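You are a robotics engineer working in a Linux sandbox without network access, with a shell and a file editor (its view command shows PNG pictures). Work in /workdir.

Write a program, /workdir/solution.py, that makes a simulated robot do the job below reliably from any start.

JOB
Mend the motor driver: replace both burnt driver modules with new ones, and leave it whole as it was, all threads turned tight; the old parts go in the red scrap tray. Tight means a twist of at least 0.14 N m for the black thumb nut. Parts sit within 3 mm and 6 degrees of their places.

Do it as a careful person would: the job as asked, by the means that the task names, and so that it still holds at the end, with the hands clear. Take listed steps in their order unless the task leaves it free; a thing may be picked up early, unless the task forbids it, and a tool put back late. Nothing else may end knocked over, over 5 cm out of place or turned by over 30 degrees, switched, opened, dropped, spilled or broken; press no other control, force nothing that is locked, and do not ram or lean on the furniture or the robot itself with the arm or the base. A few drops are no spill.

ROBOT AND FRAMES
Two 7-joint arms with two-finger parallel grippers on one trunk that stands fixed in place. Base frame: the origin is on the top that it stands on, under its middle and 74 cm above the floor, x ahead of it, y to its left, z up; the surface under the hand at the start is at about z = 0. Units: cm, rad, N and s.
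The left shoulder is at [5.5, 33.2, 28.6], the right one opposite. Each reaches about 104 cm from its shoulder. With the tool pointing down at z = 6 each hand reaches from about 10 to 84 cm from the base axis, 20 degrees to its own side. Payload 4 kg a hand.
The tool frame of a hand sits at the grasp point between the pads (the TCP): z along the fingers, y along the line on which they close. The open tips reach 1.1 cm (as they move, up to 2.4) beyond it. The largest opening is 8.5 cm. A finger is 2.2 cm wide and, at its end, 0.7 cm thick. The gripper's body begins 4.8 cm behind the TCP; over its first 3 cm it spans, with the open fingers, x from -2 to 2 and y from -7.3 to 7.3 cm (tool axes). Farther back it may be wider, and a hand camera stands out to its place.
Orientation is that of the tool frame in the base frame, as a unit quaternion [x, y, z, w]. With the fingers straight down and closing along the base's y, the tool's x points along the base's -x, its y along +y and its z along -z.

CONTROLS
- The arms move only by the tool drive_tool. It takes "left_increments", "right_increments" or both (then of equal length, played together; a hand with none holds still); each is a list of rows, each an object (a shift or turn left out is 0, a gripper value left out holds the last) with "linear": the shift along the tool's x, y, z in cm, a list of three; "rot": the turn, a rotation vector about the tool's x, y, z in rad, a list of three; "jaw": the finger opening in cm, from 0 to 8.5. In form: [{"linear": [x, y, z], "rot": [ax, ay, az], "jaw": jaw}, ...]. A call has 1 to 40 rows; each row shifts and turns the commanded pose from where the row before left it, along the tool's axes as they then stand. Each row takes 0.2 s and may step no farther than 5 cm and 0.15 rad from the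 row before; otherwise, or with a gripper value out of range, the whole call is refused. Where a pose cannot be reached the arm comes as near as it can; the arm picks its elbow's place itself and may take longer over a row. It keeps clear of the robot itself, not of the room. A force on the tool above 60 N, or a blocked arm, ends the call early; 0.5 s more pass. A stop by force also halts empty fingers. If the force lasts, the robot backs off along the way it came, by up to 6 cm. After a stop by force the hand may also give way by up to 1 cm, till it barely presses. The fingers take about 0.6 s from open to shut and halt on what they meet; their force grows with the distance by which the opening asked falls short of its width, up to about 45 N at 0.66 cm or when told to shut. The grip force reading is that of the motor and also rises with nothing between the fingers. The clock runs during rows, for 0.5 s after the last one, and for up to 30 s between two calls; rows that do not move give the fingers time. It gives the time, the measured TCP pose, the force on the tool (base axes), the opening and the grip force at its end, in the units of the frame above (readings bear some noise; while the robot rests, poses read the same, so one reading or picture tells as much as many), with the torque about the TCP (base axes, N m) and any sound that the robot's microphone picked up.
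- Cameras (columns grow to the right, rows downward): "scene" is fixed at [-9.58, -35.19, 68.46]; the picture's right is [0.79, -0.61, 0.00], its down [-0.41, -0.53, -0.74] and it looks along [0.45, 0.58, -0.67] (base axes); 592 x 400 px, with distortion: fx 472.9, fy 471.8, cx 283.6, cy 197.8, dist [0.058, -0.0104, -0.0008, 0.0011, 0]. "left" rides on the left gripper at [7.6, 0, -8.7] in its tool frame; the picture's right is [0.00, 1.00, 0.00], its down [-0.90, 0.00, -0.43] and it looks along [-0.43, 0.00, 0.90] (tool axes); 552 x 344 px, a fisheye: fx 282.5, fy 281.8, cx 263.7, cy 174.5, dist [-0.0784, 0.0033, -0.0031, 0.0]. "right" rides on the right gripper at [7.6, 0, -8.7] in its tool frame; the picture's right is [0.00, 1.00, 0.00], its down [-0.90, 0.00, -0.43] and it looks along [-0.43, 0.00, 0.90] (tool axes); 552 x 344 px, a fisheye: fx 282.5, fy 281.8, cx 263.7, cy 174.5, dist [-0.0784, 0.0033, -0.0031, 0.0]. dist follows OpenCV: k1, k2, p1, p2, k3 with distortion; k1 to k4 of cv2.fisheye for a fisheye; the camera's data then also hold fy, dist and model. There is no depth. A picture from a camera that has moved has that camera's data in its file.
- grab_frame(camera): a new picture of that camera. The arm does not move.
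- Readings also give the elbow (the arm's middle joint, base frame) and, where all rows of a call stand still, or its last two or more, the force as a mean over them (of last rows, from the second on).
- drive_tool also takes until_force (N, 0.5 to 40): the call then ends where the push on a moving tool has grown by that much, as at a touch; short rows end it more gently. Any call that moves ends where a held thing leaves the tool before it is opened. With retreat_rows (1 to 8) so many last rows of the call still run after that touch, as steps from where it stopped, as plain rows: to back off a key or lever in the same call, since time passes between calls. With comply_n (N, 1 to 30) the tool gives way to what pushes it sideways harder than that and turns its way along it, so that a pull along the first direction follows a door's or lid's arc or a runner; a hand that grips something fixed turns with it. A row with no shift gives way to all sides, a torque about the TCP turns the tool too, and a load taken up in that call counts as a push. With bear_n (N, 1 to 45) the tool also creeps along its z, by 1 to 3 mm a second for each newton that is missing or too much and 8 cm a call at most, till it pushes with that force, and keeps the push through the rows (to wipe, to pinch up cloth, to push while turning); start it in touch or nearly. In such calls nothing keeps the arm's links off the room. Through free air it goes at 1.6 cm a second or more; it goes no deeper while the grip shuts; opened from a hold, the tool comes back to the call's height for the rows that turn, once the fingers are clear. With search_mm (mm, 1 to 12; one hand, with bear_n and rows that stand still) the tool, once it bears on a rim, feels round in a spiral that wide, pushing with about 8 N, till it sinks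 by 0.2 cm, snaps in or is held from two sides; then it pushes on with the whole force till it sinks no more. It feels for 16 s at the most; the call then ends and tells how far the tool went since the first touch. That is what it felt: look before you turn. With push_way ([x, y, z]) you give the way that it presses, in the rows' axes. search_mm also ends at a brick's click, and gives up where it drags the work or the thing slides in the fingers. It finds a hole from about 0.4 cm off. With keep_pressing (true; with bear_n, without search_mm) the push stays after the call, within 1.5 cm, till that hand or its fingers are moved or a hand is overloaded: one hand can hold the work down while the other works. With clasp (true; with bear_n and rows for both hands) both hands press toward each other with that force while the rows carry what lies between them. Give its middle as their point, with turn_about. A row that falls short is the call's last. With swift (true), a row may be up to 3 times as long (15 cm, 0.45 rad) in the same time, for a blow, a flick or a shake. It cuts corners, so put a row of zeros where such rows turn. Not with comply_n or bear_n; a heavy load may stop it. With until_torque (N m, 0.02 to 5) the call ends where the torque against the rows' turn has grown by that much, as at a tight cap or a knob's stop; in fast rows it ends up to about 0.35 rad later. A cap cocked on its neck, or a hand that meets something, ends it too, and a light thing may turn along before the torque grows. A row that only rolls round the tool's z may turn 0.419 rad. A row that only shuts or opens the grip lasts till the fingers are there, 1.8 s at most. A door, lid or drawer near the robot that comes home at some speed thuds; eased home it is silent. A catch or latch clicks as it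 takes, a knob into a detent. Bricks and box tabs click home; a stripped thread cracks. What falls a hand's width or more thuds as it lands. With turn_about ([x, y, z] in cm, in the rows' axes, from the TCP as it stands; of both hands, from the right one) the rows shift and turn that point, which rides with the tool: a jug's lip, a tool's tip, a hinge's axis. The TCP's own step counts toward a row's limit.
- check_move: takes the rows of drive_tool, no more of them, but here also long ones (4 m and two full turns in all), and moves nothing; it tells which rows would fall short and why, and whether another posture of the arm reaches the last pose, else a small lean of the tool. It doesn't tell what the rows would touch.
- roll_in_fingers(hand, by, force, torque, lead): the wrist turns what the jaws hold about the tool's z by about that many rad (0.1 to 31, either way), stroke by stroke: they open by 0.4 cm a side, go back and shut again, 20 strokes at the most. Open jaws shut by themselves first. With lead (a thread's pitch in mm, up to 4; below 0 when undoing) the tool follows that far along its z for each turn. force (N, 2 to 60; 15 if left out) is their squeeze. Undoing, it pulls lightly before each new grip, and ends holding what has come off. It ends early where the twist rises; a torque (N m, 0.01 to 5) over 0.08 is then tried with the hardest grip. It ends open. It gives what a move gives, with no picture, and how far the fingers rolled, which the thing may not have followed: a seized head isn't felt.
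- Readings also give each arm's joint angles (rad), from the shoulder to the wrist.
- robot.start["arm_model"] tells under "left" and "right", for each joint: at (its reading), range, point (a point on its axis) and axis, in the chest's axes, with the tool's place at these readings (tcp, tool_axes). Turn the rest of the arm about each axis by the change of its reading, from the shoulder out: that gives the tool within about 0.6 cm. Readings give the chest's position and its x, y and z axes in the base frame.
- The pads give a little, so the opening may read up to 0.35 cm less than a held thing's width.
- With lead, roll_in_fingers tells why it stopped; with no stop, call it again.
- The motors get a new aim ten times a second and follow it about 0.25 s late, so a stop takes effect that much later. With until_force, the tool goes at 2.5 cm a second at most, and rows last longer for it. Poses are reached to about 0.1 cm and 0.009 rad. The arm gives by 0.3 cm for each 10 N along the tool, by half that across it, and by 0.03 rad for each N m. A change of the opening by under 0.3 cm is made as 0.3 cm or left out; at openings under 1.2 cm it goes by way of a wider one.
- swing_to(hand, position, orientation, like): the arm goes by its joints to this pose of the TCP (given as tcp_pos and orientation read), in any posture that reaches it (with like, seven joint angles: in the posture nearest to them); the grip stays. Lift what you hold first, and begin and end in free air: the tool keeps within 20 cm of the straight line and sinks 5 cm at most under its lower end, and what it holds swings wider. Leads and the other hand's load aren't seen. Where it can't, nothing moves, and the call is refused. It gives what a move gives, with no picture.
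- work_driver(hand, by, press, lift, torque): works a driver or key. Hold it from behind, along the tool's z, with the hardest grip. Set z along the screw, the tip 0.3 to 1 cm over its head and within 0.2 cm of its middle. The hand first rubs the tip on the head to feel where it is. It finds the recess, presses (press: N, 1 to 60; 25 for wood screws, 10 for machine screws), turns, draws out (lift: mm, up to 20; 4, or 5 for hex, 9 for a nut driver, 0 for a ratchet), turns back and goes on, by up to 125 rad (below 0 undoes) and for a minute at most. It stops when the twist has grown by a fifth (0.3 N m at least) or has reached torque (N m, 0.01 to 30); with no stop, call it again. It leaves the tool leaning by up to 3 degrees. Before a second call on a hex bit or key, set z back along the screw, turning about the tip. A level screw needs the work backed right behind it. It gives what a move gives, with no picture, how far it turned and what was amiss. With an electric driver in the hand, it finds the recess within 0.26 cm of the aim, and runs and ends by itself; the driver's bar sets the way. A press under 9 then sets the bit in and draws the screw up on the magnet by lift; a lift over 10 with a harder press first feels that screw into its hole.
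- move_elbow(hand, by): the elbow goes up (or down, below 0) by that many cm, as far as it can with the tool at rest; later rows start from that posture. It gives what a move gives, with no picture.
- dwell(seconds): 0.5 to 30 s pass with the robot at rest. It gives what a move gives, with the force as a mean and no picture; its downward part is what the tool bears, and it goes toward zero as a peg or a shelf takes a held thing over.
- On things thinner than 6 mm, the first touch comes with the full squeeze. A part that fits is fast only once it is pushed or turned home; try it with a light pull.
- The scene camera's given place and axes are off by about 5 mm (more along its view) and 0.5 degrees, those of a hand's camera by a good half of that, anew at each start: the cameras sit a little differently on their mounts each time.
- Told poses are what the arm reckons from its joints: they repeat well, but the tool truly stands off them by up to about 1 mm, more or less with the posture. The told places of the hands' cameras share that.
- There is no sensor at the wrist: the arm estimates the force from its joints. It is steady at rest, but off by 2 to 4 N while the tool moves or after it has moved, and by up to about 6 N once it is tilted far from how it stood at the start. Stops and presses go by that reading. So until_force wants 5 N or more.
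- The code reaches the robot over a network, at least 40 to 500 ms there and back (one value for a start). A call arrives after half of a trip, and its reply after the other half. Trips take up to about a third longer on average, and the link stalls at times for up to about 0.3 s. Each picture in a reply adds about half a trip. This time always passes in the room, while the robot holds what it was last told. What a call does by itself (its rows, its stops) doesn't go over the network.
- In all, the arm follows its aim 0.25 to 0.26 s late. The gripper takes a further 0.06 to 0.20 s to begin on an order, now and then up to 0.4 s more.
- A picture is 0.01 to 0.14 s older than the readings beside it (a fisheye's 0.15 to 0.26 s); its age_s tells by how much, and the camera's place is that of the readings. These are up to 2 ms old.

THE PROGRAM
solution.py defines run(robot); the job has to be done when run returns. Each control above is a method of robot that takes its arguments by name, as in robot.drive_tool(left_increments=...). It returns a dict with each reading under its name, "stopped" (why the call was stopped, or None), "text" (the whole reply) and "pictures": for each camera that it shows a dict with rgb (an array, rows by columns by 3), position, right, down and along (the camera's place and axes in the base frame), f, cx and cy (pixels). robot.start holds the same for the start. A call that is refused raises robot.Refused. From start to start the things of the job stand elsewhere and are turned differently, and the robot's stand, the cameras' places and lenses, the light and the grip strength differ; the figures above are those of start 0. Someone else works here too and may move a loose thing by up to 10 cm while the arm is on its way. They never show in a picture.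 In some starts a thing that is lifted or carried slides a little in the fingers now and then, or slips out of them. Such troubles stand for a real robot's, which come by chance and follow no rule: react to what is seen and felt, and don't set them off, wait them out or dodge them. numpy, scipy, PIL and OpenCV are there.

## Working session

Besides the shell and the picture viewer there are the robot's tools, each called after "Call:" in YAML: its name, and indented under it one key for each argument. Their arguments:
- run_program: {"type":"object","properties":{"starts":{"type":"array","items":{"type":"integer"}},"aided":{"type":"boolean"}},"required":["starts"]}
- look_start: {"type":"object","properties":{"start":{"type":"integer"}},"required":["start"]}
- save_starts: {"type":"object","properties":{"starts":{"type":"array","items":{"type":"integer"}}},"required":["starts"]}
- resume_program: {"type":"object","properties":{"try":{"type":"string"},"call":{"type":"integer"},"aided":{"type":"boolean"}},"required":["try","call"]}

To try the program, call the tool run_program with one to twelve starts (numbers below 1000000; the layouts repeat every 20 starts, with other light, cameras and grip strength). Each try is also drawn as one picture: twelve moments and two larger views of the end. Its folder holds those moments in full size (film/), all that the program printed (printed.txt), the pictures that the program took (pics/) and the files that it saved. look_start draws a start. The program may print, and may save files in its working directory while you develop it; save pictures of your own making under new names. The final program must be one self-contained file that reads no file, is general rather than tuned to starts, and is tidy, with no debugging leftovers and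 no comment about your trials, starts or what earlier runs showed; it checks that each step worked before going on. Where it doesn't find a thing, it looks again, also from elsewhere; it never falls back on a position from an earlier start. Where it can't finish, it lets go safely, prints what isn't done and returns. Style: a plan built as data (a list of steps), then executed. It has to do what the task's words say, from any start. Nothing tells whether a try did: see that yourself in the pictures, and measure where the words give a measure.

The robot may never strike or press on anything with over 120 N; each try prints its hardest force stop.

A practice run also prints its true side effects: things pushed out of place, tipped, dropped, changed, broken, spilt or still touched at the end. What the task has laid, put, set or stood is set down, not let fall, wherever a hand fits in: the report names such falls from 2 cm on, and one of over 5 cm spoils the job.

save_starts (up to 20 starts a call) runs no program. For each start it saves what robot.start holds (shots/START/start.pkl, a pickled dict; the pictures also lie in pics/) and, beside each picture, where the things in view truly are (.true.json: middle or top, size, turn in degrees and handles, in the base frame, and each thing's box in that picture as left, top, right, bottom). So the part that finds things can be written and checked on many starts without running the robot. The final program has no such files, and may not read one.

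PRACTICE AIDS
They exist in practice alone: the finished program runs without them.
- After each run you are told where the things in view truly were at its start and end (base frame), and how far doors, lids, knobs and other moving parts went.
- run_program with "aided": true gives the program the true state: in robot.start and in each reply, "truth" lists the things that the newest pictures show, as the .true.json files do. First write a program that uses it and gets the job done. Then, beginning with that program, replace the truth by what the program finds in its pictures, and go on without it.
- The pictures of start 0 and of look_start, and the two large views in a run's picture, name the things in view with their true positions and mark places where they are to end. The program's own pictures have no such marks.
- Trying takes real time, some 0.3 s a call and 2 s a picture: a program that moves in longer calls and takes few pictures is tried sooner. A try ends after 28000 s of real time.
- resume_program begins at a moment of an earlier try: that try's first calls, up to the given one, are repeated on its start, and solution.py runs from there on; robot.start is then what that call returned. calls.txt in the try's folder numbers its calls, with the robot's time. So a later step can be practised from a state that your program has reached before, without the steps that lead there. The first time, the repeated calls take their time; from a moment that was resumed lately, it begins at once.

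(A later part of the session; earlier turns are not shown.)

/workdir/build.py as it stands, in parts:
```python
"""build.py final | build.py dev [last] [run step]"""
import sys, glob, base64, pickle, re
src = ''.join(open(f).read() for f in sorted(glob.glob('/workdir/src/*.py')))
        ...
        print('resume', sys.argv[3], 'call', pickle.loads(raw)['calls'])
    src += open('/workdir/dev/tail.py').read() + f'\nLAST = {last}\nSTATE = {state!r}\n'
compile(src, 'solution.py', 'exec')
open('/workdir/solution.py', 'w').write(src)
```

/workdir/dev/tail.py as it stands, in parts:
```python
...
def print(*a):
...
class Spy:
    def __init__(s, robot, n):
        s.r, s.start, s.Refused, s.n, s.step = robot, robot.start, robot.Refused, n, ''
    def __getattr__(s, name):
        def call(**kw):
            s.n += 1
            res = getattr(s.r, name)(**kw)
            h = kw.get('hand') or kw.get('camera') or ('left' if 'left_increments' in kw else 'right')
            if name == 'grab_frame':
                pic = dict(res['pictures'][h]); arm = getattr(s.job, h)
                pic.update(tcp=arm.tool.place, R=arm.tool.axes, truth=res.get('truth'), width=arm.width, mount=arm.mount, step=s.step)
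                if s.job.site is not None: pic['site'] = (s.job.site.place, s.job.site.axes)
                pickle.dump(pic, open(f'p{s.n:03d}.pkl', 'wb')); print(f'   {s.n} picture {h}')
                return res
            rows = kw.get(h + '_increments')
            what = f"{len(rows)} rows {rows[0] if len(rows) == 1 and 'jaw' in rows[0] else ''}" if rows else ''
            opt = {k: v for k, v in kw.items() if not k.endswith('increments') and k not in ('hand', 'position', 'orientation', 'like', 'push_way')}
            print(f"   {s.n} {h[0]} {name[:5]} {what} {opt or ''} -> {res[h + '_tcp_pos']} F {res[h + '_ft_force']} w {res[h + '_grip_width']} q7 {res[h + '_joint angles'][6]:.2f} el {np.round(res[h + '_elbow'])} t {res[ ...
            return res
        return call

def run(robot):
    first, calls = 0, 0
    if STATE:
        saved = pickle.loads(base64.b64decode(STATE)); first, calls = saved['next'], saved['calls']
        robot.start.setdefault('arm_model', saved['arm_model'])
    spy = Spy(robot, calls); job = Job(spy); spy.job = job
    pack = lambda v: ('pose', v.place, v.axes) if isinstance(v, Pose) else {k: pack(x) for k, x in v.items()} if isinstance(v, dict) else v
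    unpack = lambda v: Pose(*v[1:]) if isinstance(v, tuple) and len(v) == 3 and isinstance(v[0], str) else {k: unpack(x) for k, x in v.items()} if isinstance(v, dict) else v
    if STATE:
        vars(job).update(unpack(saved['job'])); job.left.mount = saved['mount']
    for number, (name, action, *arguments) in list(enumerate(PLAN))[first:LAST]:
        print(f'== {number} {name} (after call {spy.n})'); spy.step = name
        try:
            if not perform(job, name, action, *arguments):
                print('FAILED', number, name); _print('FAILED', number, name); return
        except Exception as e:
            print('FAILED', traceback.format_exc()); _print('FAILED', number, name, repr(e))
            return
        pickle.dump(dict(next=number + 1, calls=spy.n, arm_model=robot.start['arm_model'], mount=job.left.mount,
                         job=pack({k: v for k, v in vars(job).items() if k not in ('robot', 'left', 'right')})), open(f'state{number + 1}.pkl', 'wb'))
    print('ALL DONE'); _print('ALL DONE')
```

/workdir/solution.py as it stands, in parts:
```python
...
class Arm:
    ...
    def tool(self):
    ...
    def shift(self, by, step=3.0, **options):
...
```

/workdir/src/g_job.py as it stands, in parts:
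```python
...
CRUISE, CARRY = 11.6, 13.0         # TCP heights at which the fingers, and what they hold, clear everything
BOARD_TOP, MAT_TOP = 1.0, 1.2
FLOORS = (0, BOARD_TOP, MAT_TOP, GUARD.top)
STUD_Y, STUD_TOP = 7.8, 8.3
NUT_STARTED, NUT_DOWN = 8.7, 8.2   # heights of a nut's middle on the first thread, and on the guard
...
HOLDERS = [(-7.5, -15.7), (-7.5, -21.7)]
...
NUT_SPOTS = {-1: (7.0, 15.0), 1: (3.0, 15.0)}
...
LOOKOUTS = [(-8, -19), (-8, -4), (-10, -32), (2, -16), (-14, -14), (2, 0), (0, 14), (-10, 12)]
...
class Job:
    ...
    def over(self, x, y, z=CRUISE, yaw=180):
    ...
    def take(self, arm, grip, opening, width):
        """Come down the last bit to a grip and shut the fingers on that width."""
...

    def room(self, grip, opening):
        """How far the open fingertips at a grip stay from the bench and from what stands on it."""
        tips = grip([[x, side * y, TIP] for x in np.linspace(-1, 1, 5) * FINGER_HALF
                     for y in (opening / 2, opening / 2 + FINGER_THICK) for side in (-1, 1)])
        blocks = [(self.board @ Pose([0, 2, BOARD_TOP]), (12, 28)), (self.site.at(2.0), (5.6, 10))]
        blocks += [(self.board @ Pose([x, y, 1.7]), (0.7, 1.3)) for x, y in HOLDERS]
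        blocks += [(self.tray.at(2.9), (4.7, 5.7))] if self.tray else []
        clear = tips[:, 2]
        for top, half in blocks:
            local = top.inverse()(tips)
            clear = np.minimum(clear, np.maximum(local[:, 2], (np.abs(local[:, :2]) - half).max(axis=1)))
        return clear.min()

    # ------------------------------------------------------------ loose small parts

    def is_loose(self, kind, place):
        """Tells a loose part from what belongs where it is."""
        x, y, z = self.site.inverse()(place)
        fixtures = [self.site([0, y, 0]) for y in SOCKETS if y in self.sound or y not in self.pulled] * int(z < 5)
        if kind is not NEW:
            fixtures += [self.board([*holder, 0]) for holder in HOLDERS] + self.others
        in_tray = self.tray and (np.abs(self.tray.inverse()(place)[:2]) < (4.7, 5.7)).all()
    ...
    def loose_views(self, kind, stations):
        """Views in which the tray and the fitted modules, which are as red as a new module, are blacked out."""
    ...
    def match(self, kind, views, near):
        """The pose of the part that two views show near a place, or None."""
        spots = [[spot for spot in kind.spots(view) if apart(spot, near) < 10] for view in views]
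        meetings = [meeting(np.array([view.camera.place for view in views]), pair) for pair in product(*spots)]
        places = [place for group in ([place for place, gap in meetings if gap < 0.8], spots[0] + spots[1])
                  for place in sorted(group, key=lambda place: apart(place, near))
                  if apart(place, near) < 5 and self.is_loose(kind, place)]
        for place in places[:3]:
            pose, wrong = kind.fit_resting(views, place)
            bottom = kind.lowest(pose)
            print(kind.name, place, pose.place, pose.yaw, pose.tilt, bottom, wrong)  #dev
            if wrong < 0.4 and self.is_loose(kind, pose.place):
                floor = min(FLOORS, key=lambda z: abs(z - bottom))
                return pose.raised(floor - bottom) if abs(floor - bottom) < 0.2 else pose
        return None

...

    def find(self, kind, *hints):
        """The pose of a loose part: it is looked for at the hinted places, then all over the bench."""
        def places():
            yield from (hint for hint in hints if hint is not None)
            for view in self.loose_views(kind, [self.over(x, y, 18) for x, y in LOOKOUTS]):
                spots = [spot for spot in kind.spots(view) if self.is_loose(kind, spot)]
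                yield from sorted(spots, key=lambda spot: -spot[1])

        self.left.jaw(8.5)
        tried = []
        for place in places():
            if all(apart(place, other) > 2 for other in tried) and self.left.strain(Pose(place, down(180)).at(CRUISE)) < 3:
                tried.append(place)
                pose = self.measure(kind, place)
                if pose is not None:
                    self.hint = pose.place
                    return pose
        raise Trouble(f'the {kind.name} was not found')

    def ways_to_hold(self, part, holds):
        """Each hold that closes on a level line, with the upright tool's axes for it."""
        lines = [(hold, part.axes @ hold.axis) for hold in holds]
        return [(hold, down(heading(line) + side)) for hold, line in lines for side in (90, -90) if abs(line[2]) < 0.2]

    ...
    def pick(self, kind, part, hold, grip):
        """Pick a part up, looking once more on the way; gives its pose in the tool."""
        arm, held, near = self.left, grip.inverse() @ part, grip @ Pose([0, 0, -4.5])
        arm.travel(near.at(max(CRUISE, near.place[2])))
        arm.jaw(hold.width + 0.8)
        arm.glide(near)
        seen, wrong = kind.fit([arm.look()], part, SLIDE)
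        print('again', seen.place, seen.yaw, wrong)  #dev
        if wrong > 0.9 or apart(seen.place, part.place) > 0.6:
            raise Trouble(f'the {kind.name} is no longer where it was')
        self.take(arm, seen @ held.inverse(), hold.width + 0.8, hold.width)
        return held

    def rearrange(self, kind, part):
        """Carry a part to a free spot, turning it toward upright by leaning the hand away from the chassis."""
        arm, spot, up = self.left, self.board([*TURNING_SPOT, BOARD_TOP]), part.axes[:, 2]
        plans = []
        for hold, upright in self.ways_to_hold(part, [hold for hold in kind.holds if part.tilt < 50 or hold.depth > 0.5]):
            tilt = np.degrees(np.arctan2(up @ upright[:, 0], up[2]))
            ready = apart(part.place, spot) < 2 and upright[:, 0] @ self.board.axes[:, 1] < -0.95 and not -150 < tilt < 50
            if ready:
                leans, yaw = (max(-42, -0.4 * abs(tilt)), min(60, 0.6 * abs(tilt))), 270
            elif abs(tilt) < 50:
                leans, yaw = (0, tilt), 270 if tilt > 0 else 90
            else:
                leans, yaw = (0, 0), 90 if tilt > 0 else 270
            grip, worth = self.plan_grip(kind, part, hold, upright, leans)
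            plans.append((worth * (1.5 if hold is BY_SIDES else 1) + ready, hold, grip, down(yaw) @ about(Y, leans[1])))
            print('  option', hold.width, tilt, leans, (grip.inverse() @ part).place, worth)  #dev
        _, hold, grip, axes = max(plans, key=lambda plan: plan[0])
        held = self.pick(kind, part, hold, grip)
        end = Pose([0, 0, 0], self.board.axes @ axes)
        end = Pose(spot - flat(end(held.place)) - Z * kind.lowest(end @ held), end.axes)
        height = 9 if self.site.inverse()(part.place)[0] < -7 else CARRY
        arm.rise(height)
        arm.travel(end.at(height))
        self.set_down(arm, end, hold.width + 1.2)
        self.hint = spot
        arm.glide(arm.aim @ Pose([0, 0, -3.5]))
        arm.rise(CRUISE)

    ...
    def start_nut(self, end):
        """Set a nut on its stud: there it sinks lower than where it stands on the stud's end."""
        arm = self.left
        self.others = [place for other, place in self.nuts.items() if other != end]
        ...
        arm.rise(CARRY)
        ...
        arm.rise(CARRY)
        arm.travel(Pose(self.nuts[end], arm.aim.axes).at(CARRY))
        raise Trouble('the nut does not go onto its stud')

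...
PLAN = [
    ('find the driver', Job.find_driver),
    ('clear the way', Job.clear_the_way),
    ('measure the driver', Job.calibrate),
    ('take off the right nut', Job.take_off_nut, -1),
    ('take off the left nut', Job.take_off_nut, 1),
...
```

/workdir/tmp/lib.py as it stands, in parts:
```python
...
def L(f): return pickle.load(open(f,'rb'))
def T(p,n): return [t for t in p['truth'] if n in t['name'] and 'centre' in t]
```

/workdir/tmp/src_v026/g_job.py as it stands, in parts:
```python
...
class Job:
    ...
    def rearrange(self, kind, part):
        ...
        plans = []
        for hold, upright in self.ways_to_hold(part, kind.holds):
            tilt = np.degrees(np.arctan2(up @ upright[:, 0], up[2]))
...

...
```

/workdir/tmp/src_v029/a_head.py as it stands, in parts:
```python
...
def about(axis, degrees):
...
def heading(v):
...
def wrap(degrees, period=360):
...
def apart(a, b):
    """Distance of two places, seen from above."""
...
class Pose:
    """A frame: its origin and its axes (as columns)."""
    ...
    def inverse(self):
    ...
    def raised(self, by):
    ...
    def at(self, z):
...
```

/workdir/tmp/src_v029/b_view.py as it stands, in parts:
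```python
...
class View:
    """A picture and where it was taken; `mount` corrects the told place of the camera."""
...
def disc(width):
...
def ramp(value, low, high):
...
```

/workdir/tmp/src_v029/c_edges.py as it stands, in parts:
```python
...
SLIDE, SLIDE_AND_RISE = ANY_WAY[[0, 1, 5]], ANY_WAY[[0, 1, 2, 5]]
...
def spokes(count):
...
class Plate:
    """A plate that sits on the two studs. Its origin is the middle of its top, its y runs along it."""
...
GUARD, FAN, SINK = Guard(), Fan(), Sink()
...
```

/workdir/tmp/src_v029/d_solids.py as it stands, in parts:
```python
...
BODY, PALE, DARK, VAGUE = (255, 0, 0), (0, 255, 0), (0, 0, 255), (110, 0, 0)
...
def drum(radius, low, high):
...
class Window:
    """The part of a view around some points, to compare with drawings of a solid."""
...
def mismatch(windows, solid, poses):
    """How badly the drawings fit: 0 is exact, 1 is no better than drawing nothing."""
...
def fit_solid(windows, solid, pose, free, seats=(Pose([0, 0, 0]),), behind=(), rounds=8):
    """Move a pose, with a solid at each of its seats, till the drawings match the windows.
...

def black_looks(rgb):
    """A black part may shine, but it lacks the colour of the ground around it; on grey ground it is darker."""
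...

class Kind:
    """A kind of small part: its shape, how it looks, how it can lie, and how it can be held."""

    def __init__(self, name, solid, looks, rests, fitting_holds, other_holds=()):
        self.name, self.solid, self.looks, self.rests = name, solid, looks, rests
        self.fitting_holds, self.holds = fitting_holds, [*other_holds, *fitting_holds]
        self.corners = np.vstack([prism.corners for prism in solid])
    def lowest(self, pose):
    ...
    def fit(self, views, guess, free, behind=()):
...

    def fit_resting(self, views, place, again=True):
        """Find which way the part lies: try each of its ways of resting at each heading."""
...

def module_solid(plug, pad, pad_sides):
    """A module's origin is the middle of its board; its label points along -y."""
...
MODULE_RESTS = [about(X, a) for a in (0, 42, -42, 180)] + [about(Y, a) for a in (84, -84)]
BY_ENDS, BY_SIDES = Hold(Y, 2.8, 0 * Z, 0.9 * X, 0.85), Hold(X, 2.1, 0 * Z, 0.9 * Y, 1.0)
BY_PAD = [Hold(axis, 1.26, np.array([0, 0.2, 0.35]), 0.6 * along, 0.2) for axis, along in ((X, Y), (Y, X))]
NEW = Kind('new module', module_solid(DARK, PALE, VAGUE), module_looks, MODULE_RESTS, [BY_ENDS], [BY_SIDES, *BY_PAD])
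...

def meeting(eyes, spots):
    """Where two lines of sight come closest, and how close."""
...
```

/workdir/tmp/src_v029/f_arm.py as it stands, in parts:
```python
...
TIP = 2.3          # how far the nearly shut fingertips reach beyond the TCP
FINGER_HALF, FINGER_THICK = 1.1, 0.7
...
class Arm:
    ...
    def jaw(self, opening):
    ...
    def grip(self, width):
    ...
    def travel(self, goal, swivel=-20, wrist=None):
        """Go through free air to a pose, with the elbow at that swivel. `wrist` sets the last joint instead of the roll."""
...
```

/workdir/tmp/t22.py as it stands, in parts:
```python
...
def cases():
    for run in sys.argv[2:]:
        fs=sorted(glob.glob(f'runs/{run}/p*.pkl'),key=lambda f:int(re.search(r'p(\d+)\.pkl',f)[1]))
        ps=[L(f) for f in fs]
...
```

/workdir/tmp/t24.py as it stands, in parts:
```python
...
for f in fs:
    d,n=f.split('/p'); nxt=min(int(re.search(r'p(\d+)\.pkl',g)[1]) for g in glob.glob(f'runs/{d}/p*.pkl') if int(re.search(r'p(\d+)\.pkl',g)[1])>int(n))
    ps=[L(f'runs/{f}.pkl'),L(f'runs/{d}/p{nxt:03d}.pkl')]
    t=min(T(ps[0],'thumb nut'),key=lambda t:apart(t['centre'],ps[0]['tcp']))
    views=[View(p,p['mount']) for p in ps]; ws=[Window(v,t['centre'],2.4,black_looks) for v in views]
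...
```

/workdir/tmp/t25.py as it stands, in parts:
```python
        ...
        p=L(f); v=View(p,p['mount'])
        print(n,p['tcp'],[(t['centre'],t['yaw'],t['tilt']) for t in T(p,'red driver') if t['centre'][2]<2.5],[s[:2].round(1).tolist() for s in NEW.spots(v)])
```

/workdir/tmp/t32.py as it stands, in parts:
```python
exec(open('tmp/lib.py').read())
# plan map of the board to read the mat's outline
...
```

View /workdir/tmp/o.png

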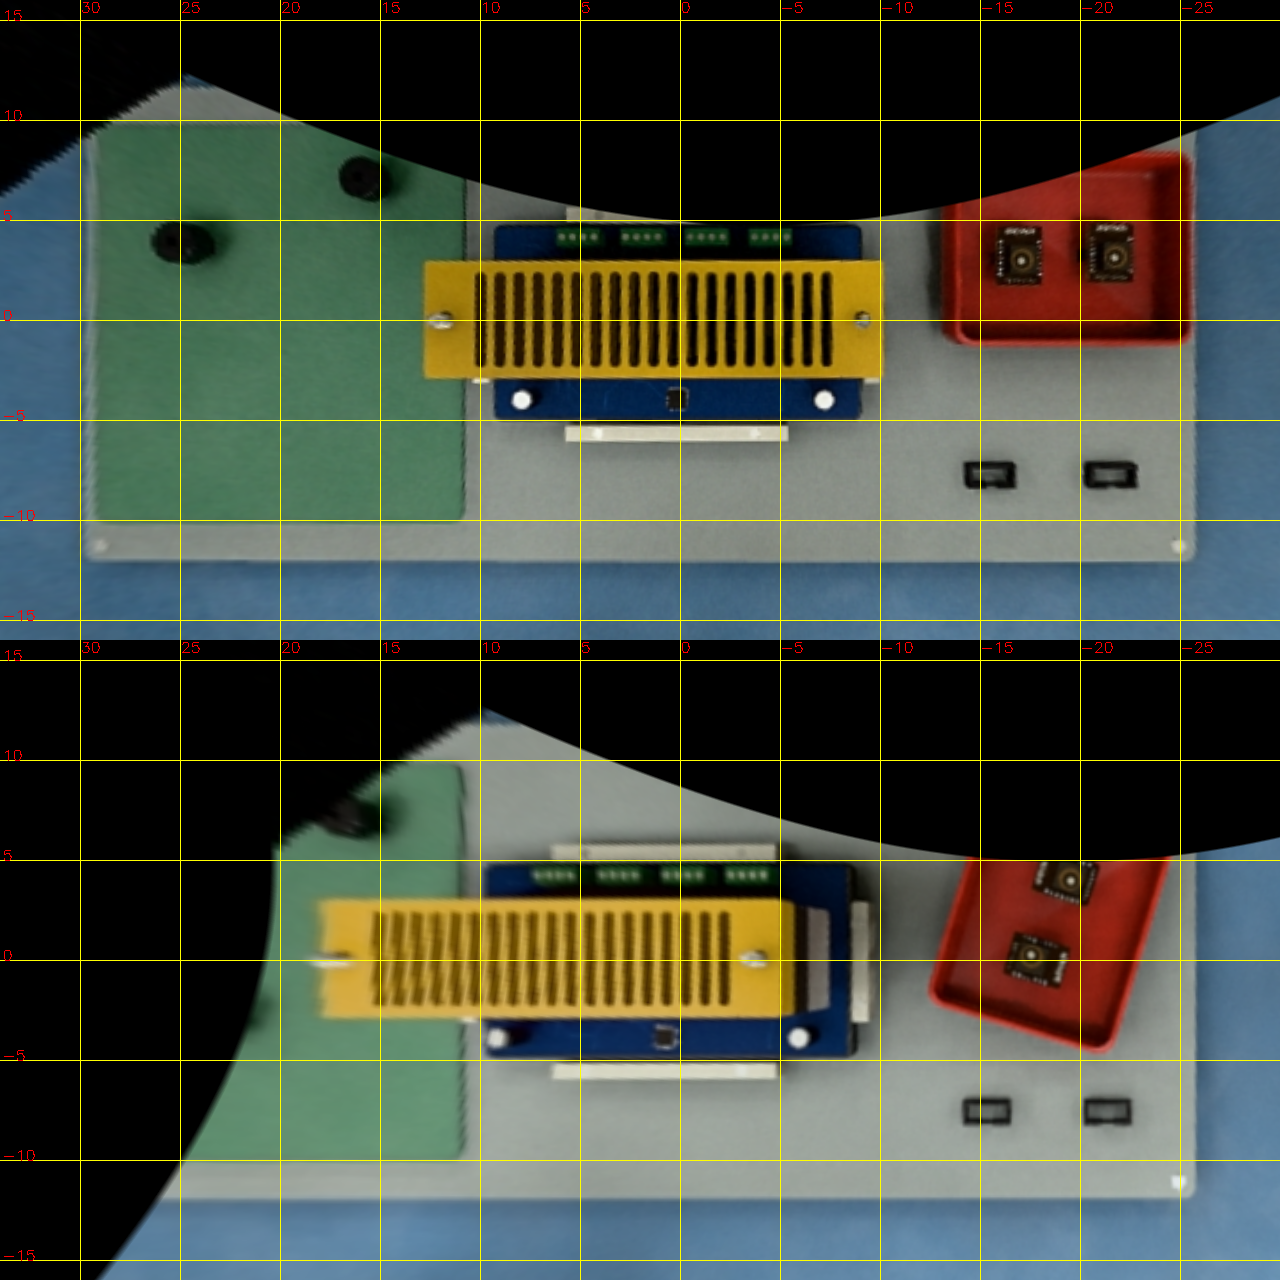

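```bash
cd /workdir && python3 - <<'E'
p='src/d_solids.py'; s=open(p).read()
def rep(a,b,n=1):
    global s
    assert s.count(a)==n,(s.count(a),a)
    s=s.replace(a,b)
old=s[s.index("def black_looks"):s.index("class Kind:")]
rep(old,'''def grey_ground(rgb):
    """The large stretches of plain light grey."""
    level = rgb.mean(axis=2)
    grey = (np.ptp(rgb, axis=2) < 0.2 * level) & (level > 70)
    _, labels, stats, _ = cv2.connectedComponentsWithStats(np.uint8(grey))
    return grey & (stats[labels, cv2.CC_STAT_AREA] > 2000)


def black_looks(rgb):
    """A black part may shine, but it lacks the colour of the ground around it; on grey ground it is darker."""
    ground = cv2.medianBlur(rgb.astype(np.uint8), 101) + np.float32(1)
    hue = ground - ground.mean(axis=2, keepdims=True)
    rgb, colour = cv2.GaussianBlur(rgb, (0, 0), 0.8), (hue ** 2).sum(axis=2) + 1
    brightness, coloured = rgb.sum(axis=2) / ground.sum(axis=2), ramp(np.sqrt(colour) / ground.sum(axis=2), 0.05, 0.07)
    likeness = coloured * (rgb * hue).sum(axis=2) / colour + (1 - coloured) * (brightness - 0.05)
    body = (1 - ramp(likeness, 0.3, 0.6)) * (1 - ramp(brightness, 1.3, 1.5)) * (1 - coloured * grey_ground(rgb))
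    return np.dstack([cv2.morphologyEx(body, cv2.MORPH_OPEN, disc(9)), np.ones_like(body), np.ones_like(body)])


# A way to hold a part: the line on which the fingers close, its width there, the middle and half length
# of the strip that they touch, how far their tips may pass that middle, and the side that must be up, if any.
Hold = namedtuple('Hold', 'axis width middle half depth up', defaults=[0 * Z])


''')
rep('''    """A kind of small part: its shape, how it looks, how it can lie, and how it can be held."""

    def __init__(self, name, solid, looks, rests, fitting_holds, other_holds=()):
        self.name, self.solid, self.looks, self.rests = name, solid, looks, rests
''','''    """A kind of small part: its shape, how it looks, how it can lie, how it is held, and how aslant it can be picked."""

    def __init__(self, name, solid, looks, rests, fitting_holds, other_holds=(), lean=0):
        self.name, self.solid, self.looks, self.rests, self.lean = name, solid, looks, rests, lean
''')
old=s[s.index("    def fit_resting"):s.index("def module_solid")]
rep(old,'''    def fit_resting(self, views, place, floors, again=True):
        """Find which way the part lies on one of these levels: try each of its ways of resting at each heading."""
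        def gap(pose):
            return min((floor - self.lowest(pose) for floor in floors), key=abs)

        windows, fits = [Window(view, place, 2.4, self.looks) for view in views], []
        for rest in self.rests:
            starts = [Pose(place, about(Z, yaw) @ rest) for yaw in range(0, 360, 20)]
            starts.sort(key=lambda pose: mismatch(windows, self.solid, [pose]))
            fits += [fit_solid(windows, self.solid, pose, SLIDE_AND_RISE) for pose in starts[:4]]
        pose, wrong = min(fits, key=lambda fit: fit[1] * (1 if fit[0].tilt < 10 else 1.3) + 0.15 * ramp(abs(gap(fit[0])), 0.1, 0.6))
        if again and 0.13 < wrong < 0.7:
            return self.fit_resting(views, pose.place, floors, False)
        return pose.raised(gap(pose)) if abs(gap(pose)) < 0.25 else pose, wrong


''')
old=s[s.index("BY_PAD = "):s.index("def meeting")]
rep(old,'''BY_PAD = [Hold(axis, 1.26, np.array([0, 0.2, 0.35]), 0.6 * along, 0.2, Z) for axis, along in ((X, Y), (Y, X))]
BY_HEAD = [Hold(spoke, 1.9, 0.3 * Z, 0.3 * Z, 1.0) for spoke in spokes(8)[:4]]
BY_NECK = [Hold(spoke, 1.0, -0.4 * Z, 0.3 * Z, 0.15, -Z) for spoke in spokes(8)[:4]]
NEW = Kind('new module', module_solid(DARK, PALE, VAGUE), module_looks, MODULE_RESTS, [BY_ENDS], [BY_SIDES, *BY_PAD], 42)
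BURNT = Kind('burnt module', module_solid(BODY, BODY, BODY), black_looks, MODULE_RESTS, [BY_ENDS, BY_SIDES])
NUT = Kind('nut', [drum(0.5, -0.7, 0), drum(0.93, 0, 0.62)], black_looks, [about(X, a) for a in (0, 58, 90, 180)],
           BY_HEAD, BY_NECK, 18)


''')
open(p,'w').write(s)

p='src/g_job.py'; s=open(p).read()
rep("FLOORS = (0, BOARD_TOP, MAT_TOP, GUARD.top)\n","")
old=s[s.index("    def room(self"):s.index("    # ------------------------------------------------------------ loose small parts")]
rep(old,'''    def blocks(self):
        """What stands on the bench: the middle of each top, and its half sizes."""
        blocks = [(self.board @ Pose([0, 2, BOARD_TOP]), (12, 28)), (self.board @ Pose([0, 20, MAT_TOP]), (10, 9))]
        blocks += [(self.board @ Pose([x, y, 1.7]), (0.7, 1.3)) for x, y in HOLDERS] + [(self.site.at(2.0), (5.6, 10))]
        blocks += [(self.tray.at(2.9), (4.7, 5.7))] if self.tray else []
        return blocks + [(pose, (Plate.HALF_X, Plate.HALF_Y)) for pose in self.plates.values()]

    def floors(self, place):
        """The levels on which a part can lie at a place."""
        levels = [0]
        for top, half in sorted(self.blocks(), key=lambda block: block[0].place[2]):
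            outside = (np.abs(top.inverse()(place)[:2]) - half).max()
            if outside < 1:
                levels = (levels if outside > -1 else []) + [top.place[2]]
        return levels

    def room(self, grip, opening):
        """How far the open fingers at a grip stay from the bench and from what stands on it."""
        outline = [(opening / 2, TIP), (opening / 2 + FINGER_THICK, TIP), (opening / 2 + 2, TIP - 4)]
        points = grip([[x, side * y, z] for x in np.linspace(-1, 1, 5) * FINGER_HALF for y, z in outline for side in (-1, 1)])
        clear = points[:, 2]
        for top, half in self.blocks():
            local = top.inverse()(points)
            clear = np.minimum(clear, np.maximum(local[:, 2], (np.abs(local[:, :2]) - half).max(axis=1)))
        return clear.min()

''')
rep('''            pose, wrong = kind.fit_resting(views, place)
            bottom = kind.lowest(pose)
            print(kind.name, place, pose.place, pose.yaw, pose.tilt, bottom, wrong)  #dev
            if wrong < 0.4 and self.is_loose(kind, pose.place):
                floor = min(FLOORS, key=lambda z: abs(z - bottom))
                return pose.raised(floor - bottom) if abs(floor - bottom) < 0.2 else pose
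''','''            pose, wrong = kind.fit_resting(views, place, self.floors(place))
            print(kind.name, place, pose.place, pose.yaw, pose.tilt, kind.lowest(pose), wrong)  #dev
            if wrong < 0.4 and self.is_loose(kind, pose.place):
                return pose
''')
old=s[s.index("    def find(self, kind, *hints):"):s.index("        self.left.jaw(8.5)\n        tried = []")]
rep(old,'''    def find(self, kind, *hints):
        """The pose of a loose part: it is looked for at the hinted places, then ever farther over the bench."""
        def places():
            known = [hint for hint in hints if hint is not None]
            yield from known
            start = (known + [self.site([*LOOKOUTS[0], 0]) + 6 * Y])[0]
            stations = sorted((self.over(x, y, 18) for x, y in LOOKOUTS), key=lambda station: apart(station.place, start))
            for view in self.loose_views(kind, stations):
                spots = [spot for spot in kind.spots(view) if self.is_loose(kind, spot)]
                yield from sorted(spots, key=lambda spot: apart(spot, start))

''')
rep('''        lines = [(hold, part.axes @ hold.axis) for hold in holds]
''','''        lines = [(hold, part.axes @ hold.axis) for hold in holds if (part.axes @ hold.up)[2] >= 0.65 * hold.up.any()]
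''')
rep("self.ways_to_hold(part, [hold for hold in kind.holds if part.tilt < 50 or hold.depth > 0.5]):","self.ways_to_hold(part, kind.holds):")
rep('''                leans, yaw = (max(-42, -0.4 * abs(tilt)), min(60, 0.6 * abs(tilt))), 270
''','''                lean = min(kind.lean, 0.4 * abs(tilt))
                leans, yaw = (-lean, min(60, abs(tilt) - lean)), 270
''')
rep('''        self.take(arm, seen @ held.inverse(), hold.width + 0.8, hold.width)
''','''        self.take(arm, seen @ held.inverse() if wrong < 0.3 else grip, hold.width + 0.8, hold.width)
''')
rep("        arm.travel(Pose(self.nuts[end], arm.aim.axes).at(CARRY))\n","        arm.travel(Pose(self.board([*NUT_SPOTS[end], CARRY]), arm.aim.axes))\n")
open(p,'w').write(s)
E
cat > tmp/t33.py <<'E'
exec(open('tmp/lib.py').read())
import re, time as tm
from multiprocessing import Pool
unpack = lambda v: Pose(*v[1:]) if isinstance(v, tuple) and len(v) == 3 and isinstance(v[0], str) else {k: unpack(x) for k, x in v.items()} if isinstance(v, dict) else v
names=[n for n,*_ in PLAN]
def job_of(run,p):
    st=L(f'runs/{run}/state{names.index(p["step"])}.pkl'); job=Job.__new__(Job); vars(job).update(unpack(st['job'])); return job
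def cases():
    for run in sys.argv[2:]:
        fs=sorted(glob.glob(f'runs/{run}/p*.pkl'),key=lambda f:int(re.search(r'p(\d+)\.pkl',f)[1]))
        ps=[L(f) for f in fs]
        for (f,a),b in zip(zip(fs,ps),ps[1:]):
            if abs(a['tcp'][2]-11.6)<0.2 and abs(b['tcp'][2]-11.6)<0.2 and abs(apart(a['tcp'],b['tcp'])-7)<0.4:
                for name,kind in (('red driver','NEW'),('thumb nut','NUT'),('burnt driver','BURNT')):
                    ts=[t for t in T(a,name) if apart(t['centre'],a['tcp'])<2.5 and t['centre'][2]<9]
                    if ts and kind in sys.argv[1]: yield run,f,a,b,kind,ts[0]
def one(c):
    run,f,a,b,kind,t=c; kind=globals()[kind]; t0=tm.time(); job=job_of(run,a)
    views=[View(p,p['mount']) for p in (a,b)]; out=[]
    globals()['print']=lambda *x: out.append(round(x[-1],3))
    pose=job.match(kind,views,a['tcp'])
    if pose is None: return f'{f} NONE {out} {t}'
    return f"{f} {pose.place-t['centre']} low {kind.lowest(pose):.2f} tilt {pose.tilt:.0f}/{t['tilt']} yaw {wrap(pose.yaw-t['yaw']):.0f} wrong {np.array(out)} {tm.time()-t0:.1f}s"
with Pool(2) as P:
    for r in P.imap(one,cases()): print(r,flush=True)
E
python3 tmp/t33.py NUT 029_start4 029_start17 029_start19 027_start1 029_start7 029_start0 027_start12
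```

```text
runs/029_start4/p069.pkl [ 0.137  0.034 -0.08 ] low 1.00 tilt 180/180 yaw -100 wrong [0.076] 1.5s
runs/029_start4/p092.pkl [ 0.169  0.029 -0.08 ] low 1.00 tilt 180/180 yaw -74 wrong [0.071] 1.4s
runs/029_start4/p115.pkl [ 0.13  0.02 -0.08] low 1.00 tilt 180/180 yaw 43 wrong [0.084] 1.5s
runs/029_start4/p138.pkl [ 0.201  0.038 -0.08 ] low 1.00 tilt 180/180 yaw 156 wrong [0.077] 1.5s
runs/029_start4/p161.pkl [ 0.17   0.051 -0.08 ] low 1.00 tilt 180/180 yaw -95 wrong [0.081] 1.6s
runs/029_start4/p184.pkl [ 0.146  0.095 -0.08 ] low 1.00 tilt 180/180 yaw -13 wrong [0.082] 1.6s
runs/029_start4/p211.pkl [ 0.159  0.029 -0.08 ] low 1.00 tilt 180/180 yaw 80 wrong [0.074] 1.4s
runs/029_start4/p234.pkl [ 0.139  0.076 -0.08 ] low 1.00 tilt 180/180 yaw 151 wrong [0.08] 1.5s
runs/029_start4/p257.pkl [ 0.186  0.088 -0.08 ] low 1.00 tilt 180/180 yaw -102 wrong [0.083] 1.6s
runs/029_start4/p279.pkl [ 0.222  0.023 -0.08 ] low 1.00 tilt 180/180 yaw -111 wrong [0.069] 1.5s
runs/029_start4/p299.pkl [ 0.211  0.045 -0.08 ] low 1.00 tilt 180/180 yaw -27 wrong [0.087] 1.6s
runs/029_start4/p319.pkl [ 0.172  0.079 -0.08 ] low 1.00 tilt 180/180 yaw 130 wrong [0.082] 1.5s
runs/029_start4/p342.pkl [ 0.211  0.004 -0.08 ] low 1.00 tilt 180/180 yaw 120 wrong [0.075] 1.6s
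runs/029_start4/p365.pkl [ 0.159  0.1   -0.08 ] low 1.00 tilt 180/180 yaw -165 wrong [0.084] 1.5s
runs/029_start4/p385.pkl [ 0.205  0.037 -0.08 ] low 1.00 tilt 180/180 yaw -51 wrong [0.085] 1.5s
runs/029_start4/p408.pkl [ 0.211  0.082 -0.08 ] low 1.00 tilt 180/180 yaw 21 wrong [0.088] 1.6s
runs/029_start17/p052.pkl [ 0.145  0.066 -0.   ] low 1.20 tilt 0/0 yaw -117 wrong [0.015] 1.6s
runs/029_start17/p084.pkl [ 0.147  0.069 -0.   ] low 1.20 tilt 0/0 yaw -91 wrong [0.02] 1.7s
runs/029_start17/p401.pkl [ 0.169  0.076 -0.   ] low 1.20 tilt 0/0 yaw -54 wrong [0.017] 1.7s
runs/029_start17/p464.pkl NONE [] {'name': 'black thumb nut', 'centre': [40.6, 32.0, 1.9], 'size': [1.9, 1.9, 1.4], 'yaw': 135.0, 'tilt': 0, 'foot_top_z': [1.2, 2.6]}
runs/029_start19/p050.pkl [0.003 0.051 0.   ] low 1.20 tilt 0/0 yaw -104 wrong [0.017] 1.6s
runs/029_start19/p081.pkl [ 0.021 -0.004 -0.   ] low 1.20 tilt 0/0 yaw -132 wrong [0.02] 1.6s
runs/029_start19/p372.pkl [0.03  0.001 0.   ] low 1.20 tilt 0/0 yaw -81 wrong [0.018] 1.5s
runs/029_start19/p438.pkl NONE [] {'name': 'black thumb nut', 'centre': [40.6, 26.9, 1.9], 'size': [1.9, 1.9, 1.4], 'yaw': 154.0, 'tilt': 0, 'foot_top_z': [1.2, 2.6]}
runs/027_start1/p052.pkl [0.039 0.086 0.   ] low 1.20 tilt 0/0 yaw -146 wrong [0.014] 1.7s
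runs/027_start1/p083.pkl [-0.043  0.053 -0.   ] low 1.20 tilt 0/0 yaw 175 wrong [0.013] 1.7s
runs/027_start1/p383.pkl [-0.032  0.04  -0.   ] low 1.20 tilt 0/0 yaw -157 wrong [0.015] 1.5s
runs/027_start1/p438.pkl NONE [] {'name': 'black thumb nut', 'centre': [35.5, 22.0, 1.9], 'size': [1.9, 1.9, 1.4], 'yaw': -180.0, 'tilt': 0, 'foot_top_z': [1.2, 2.6]}
runs/029_start7/p050.pkl [ 0.059 -0.031  0.   ] low 1.20 tilt 0/0 yaw -148 wrong [0.011] 1.5s
runs/029_start7/p081.pkl [-0.02  -0.006  0.   ] low 1.20 tilt 0/0 yaw -122 wrong [0.015] 1.5s
runs/029_start7/p365.pkl [ 0.002 -0.02  -0.   ] low 1.20 tilt 0/0 yaw -106 wrong [0.015] 1.6s
runs/029_start7/p405.pkl [ 0.042 -0.002 -0.   ] low 1.20 tilt 0/0 yaw -115 wrong [0.014] 1.5s
runs/029_start7/p472.pkl NONE [] {'name': 'black thumb nut', 'centre': [40.4, 27.0, 1.9], 'size': [1.9, 1.9, 1.4], 'yaw': 154.0, 'tilt': 0, 'foot_top_z': [1.2, 2.6]}
runs/029_start0/p050.pkl [ 0.045 -0.049 -0.   ] low 1.20 tilt 0/0 yaw -116 wrong [0.015] 1.4s
runs/029_start0/p082.pkl [-0.069  0.017  0.   ] low 1.20 tilt 0/0 yaw -89 wrong [0.017] 1.5s
runs/029_start0/p418.pkl [-0.051  0.015  0.   ] low 1.20 tilt 0/0 yaw -90 wrong [0.019] 1.3s
runs/029_start0/p458.pkl [-0.066 -0.053  0.   ] low 1.20 tilt 0/0 yaw -64 wrong [0.019] 1.4s
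runs/029_start0/p526.pkl NONE [] {'name': 'black thumb nut', 'centre': [40.4, 32.0, 1.9], 'size': [1.9, 1.9, 1.4], 'yaw': 135.0, 'tilt': 0, 'foot_top_z': [1.2, 2.6]}
runs/027_start12/p050.pkl [ 0.028  0.006 -0.   ] low 1.20 tilt 0/0 yaw -179 wrong [0.018] 1.4s
runs/027_start12/p080.pkl [-0.047  0.086 -0.   ] low 1.20 tilt 0/0 yaw 167 wrong [0.017] 1.5s
runs/027_start12/p377.pkl [-0.035  0.09   0.   ] low 1.20 tilt 0/0 yaw -132 wrong [0.017] 1.4s
runs/027_start12/p434.pkl NONE [] {'name': 'black thumb nut', 'centre': [40.6, 27.1, 1.9], 'size': [1.9, 1.9, 1.4], 'yaw': -179.0, 'tilt': 0, 'foot_top_z': [1.2, 2.6]}
```

```bash
cd /workdir && python3 - <<'E'
p='dev/tail.py'; s=open(p).read()
s=s.replace('''            s.n += 1
            res = getattr(s.r, name)(**kw)
            h = kw.get('hand') or kw.get('camera') or ('left' if 'left_increments' in kw else 'right')
''','''            h = kw.get('hand') or kw.get('camera') or ('left' if 'left_increments' in kw else 'right')
            arm = getattr(s.job, h)
            if s.pending and arm.holds and name in ('swing_to', 'drive_tool') and len(kw) in (1, 4) and not s.inside:
                rows = kw.get(h + '_increments') or []
                way = np.linalg.norm(np.array(kw['position']) - arm.tool.place) if name == 'swing_to' else sum(np.linalg.norm(r.get('linear', 0)) for r in rows)
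                if way > 1.5 and s.rng.random() < 0.15 + way / 30:
                    s.pending, s.inside = False, True
                    if name == 'swing_to':
                        keep = arm.holds; arm.shift((np.array(kw['position']) - arm.tool.place) * s.rng.random())
                    else:
                        s.drive_tool(**{h + '_increments': rows[:1 + s.rng.integers(len(rows))]})
                    s.drive_tool(**{h + '_increments': [{'jaw': arm.holds + 0.7}]})
                    res = s.drive_tool(**{h + '_increments': [{'jaw': max(0, arm.holds - 1)}]})
                    print('DROP', s.step, res[h + '_tcp_pos'], res.get('heard')); s.inside = False
                    return res
            s.n += 1
            res = getattr(s.r, name)(**kw)
''')
s=s.replace("        s.r, s.start, s.Refused, s.n, s.step = robot, robot.start, robot.Refused, n, ''\n","""        s.r, s.start, s.Refused, s.n, s.step = robot, robot.start, robot.Refused, n, ''
        s.pending = s.inside = False
        s.rng = np.random.default_rng(int(abs(robot.start['left_tcp_pos'][0] * 100 + robot.start['right_tcp_pos'][1] * 1e4)) + SEED)
        s.drops = set(s.rng.choice(DROPS[0], DROPS[1], replace=False)) if DROPS else ()
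""")
s=s.replace("spy.step = name\n","spy.step = name; spy.pending = number in spy.drops\n")
open(p,'w').write(s)
p='build.py'; s=open(p).read()
s=s.replace("import sys, glob","import os, sys, glob").replace("STATE = {state!r}\\n'","STATE = {state!r}\\nDROPS = {os.environ.get(\"DROPS\")}\\nSEED = {os.environ.get(\"SEED\", 0)}\\n'")
open(p,'w').write(s)
E
DROPS="([3,4],2)" python3 build.py dev 5 && tail -5 solution.py
```

```text
LAST = 5
STATE = None
DROPS = ([3,4],2)
SEED = 0
```

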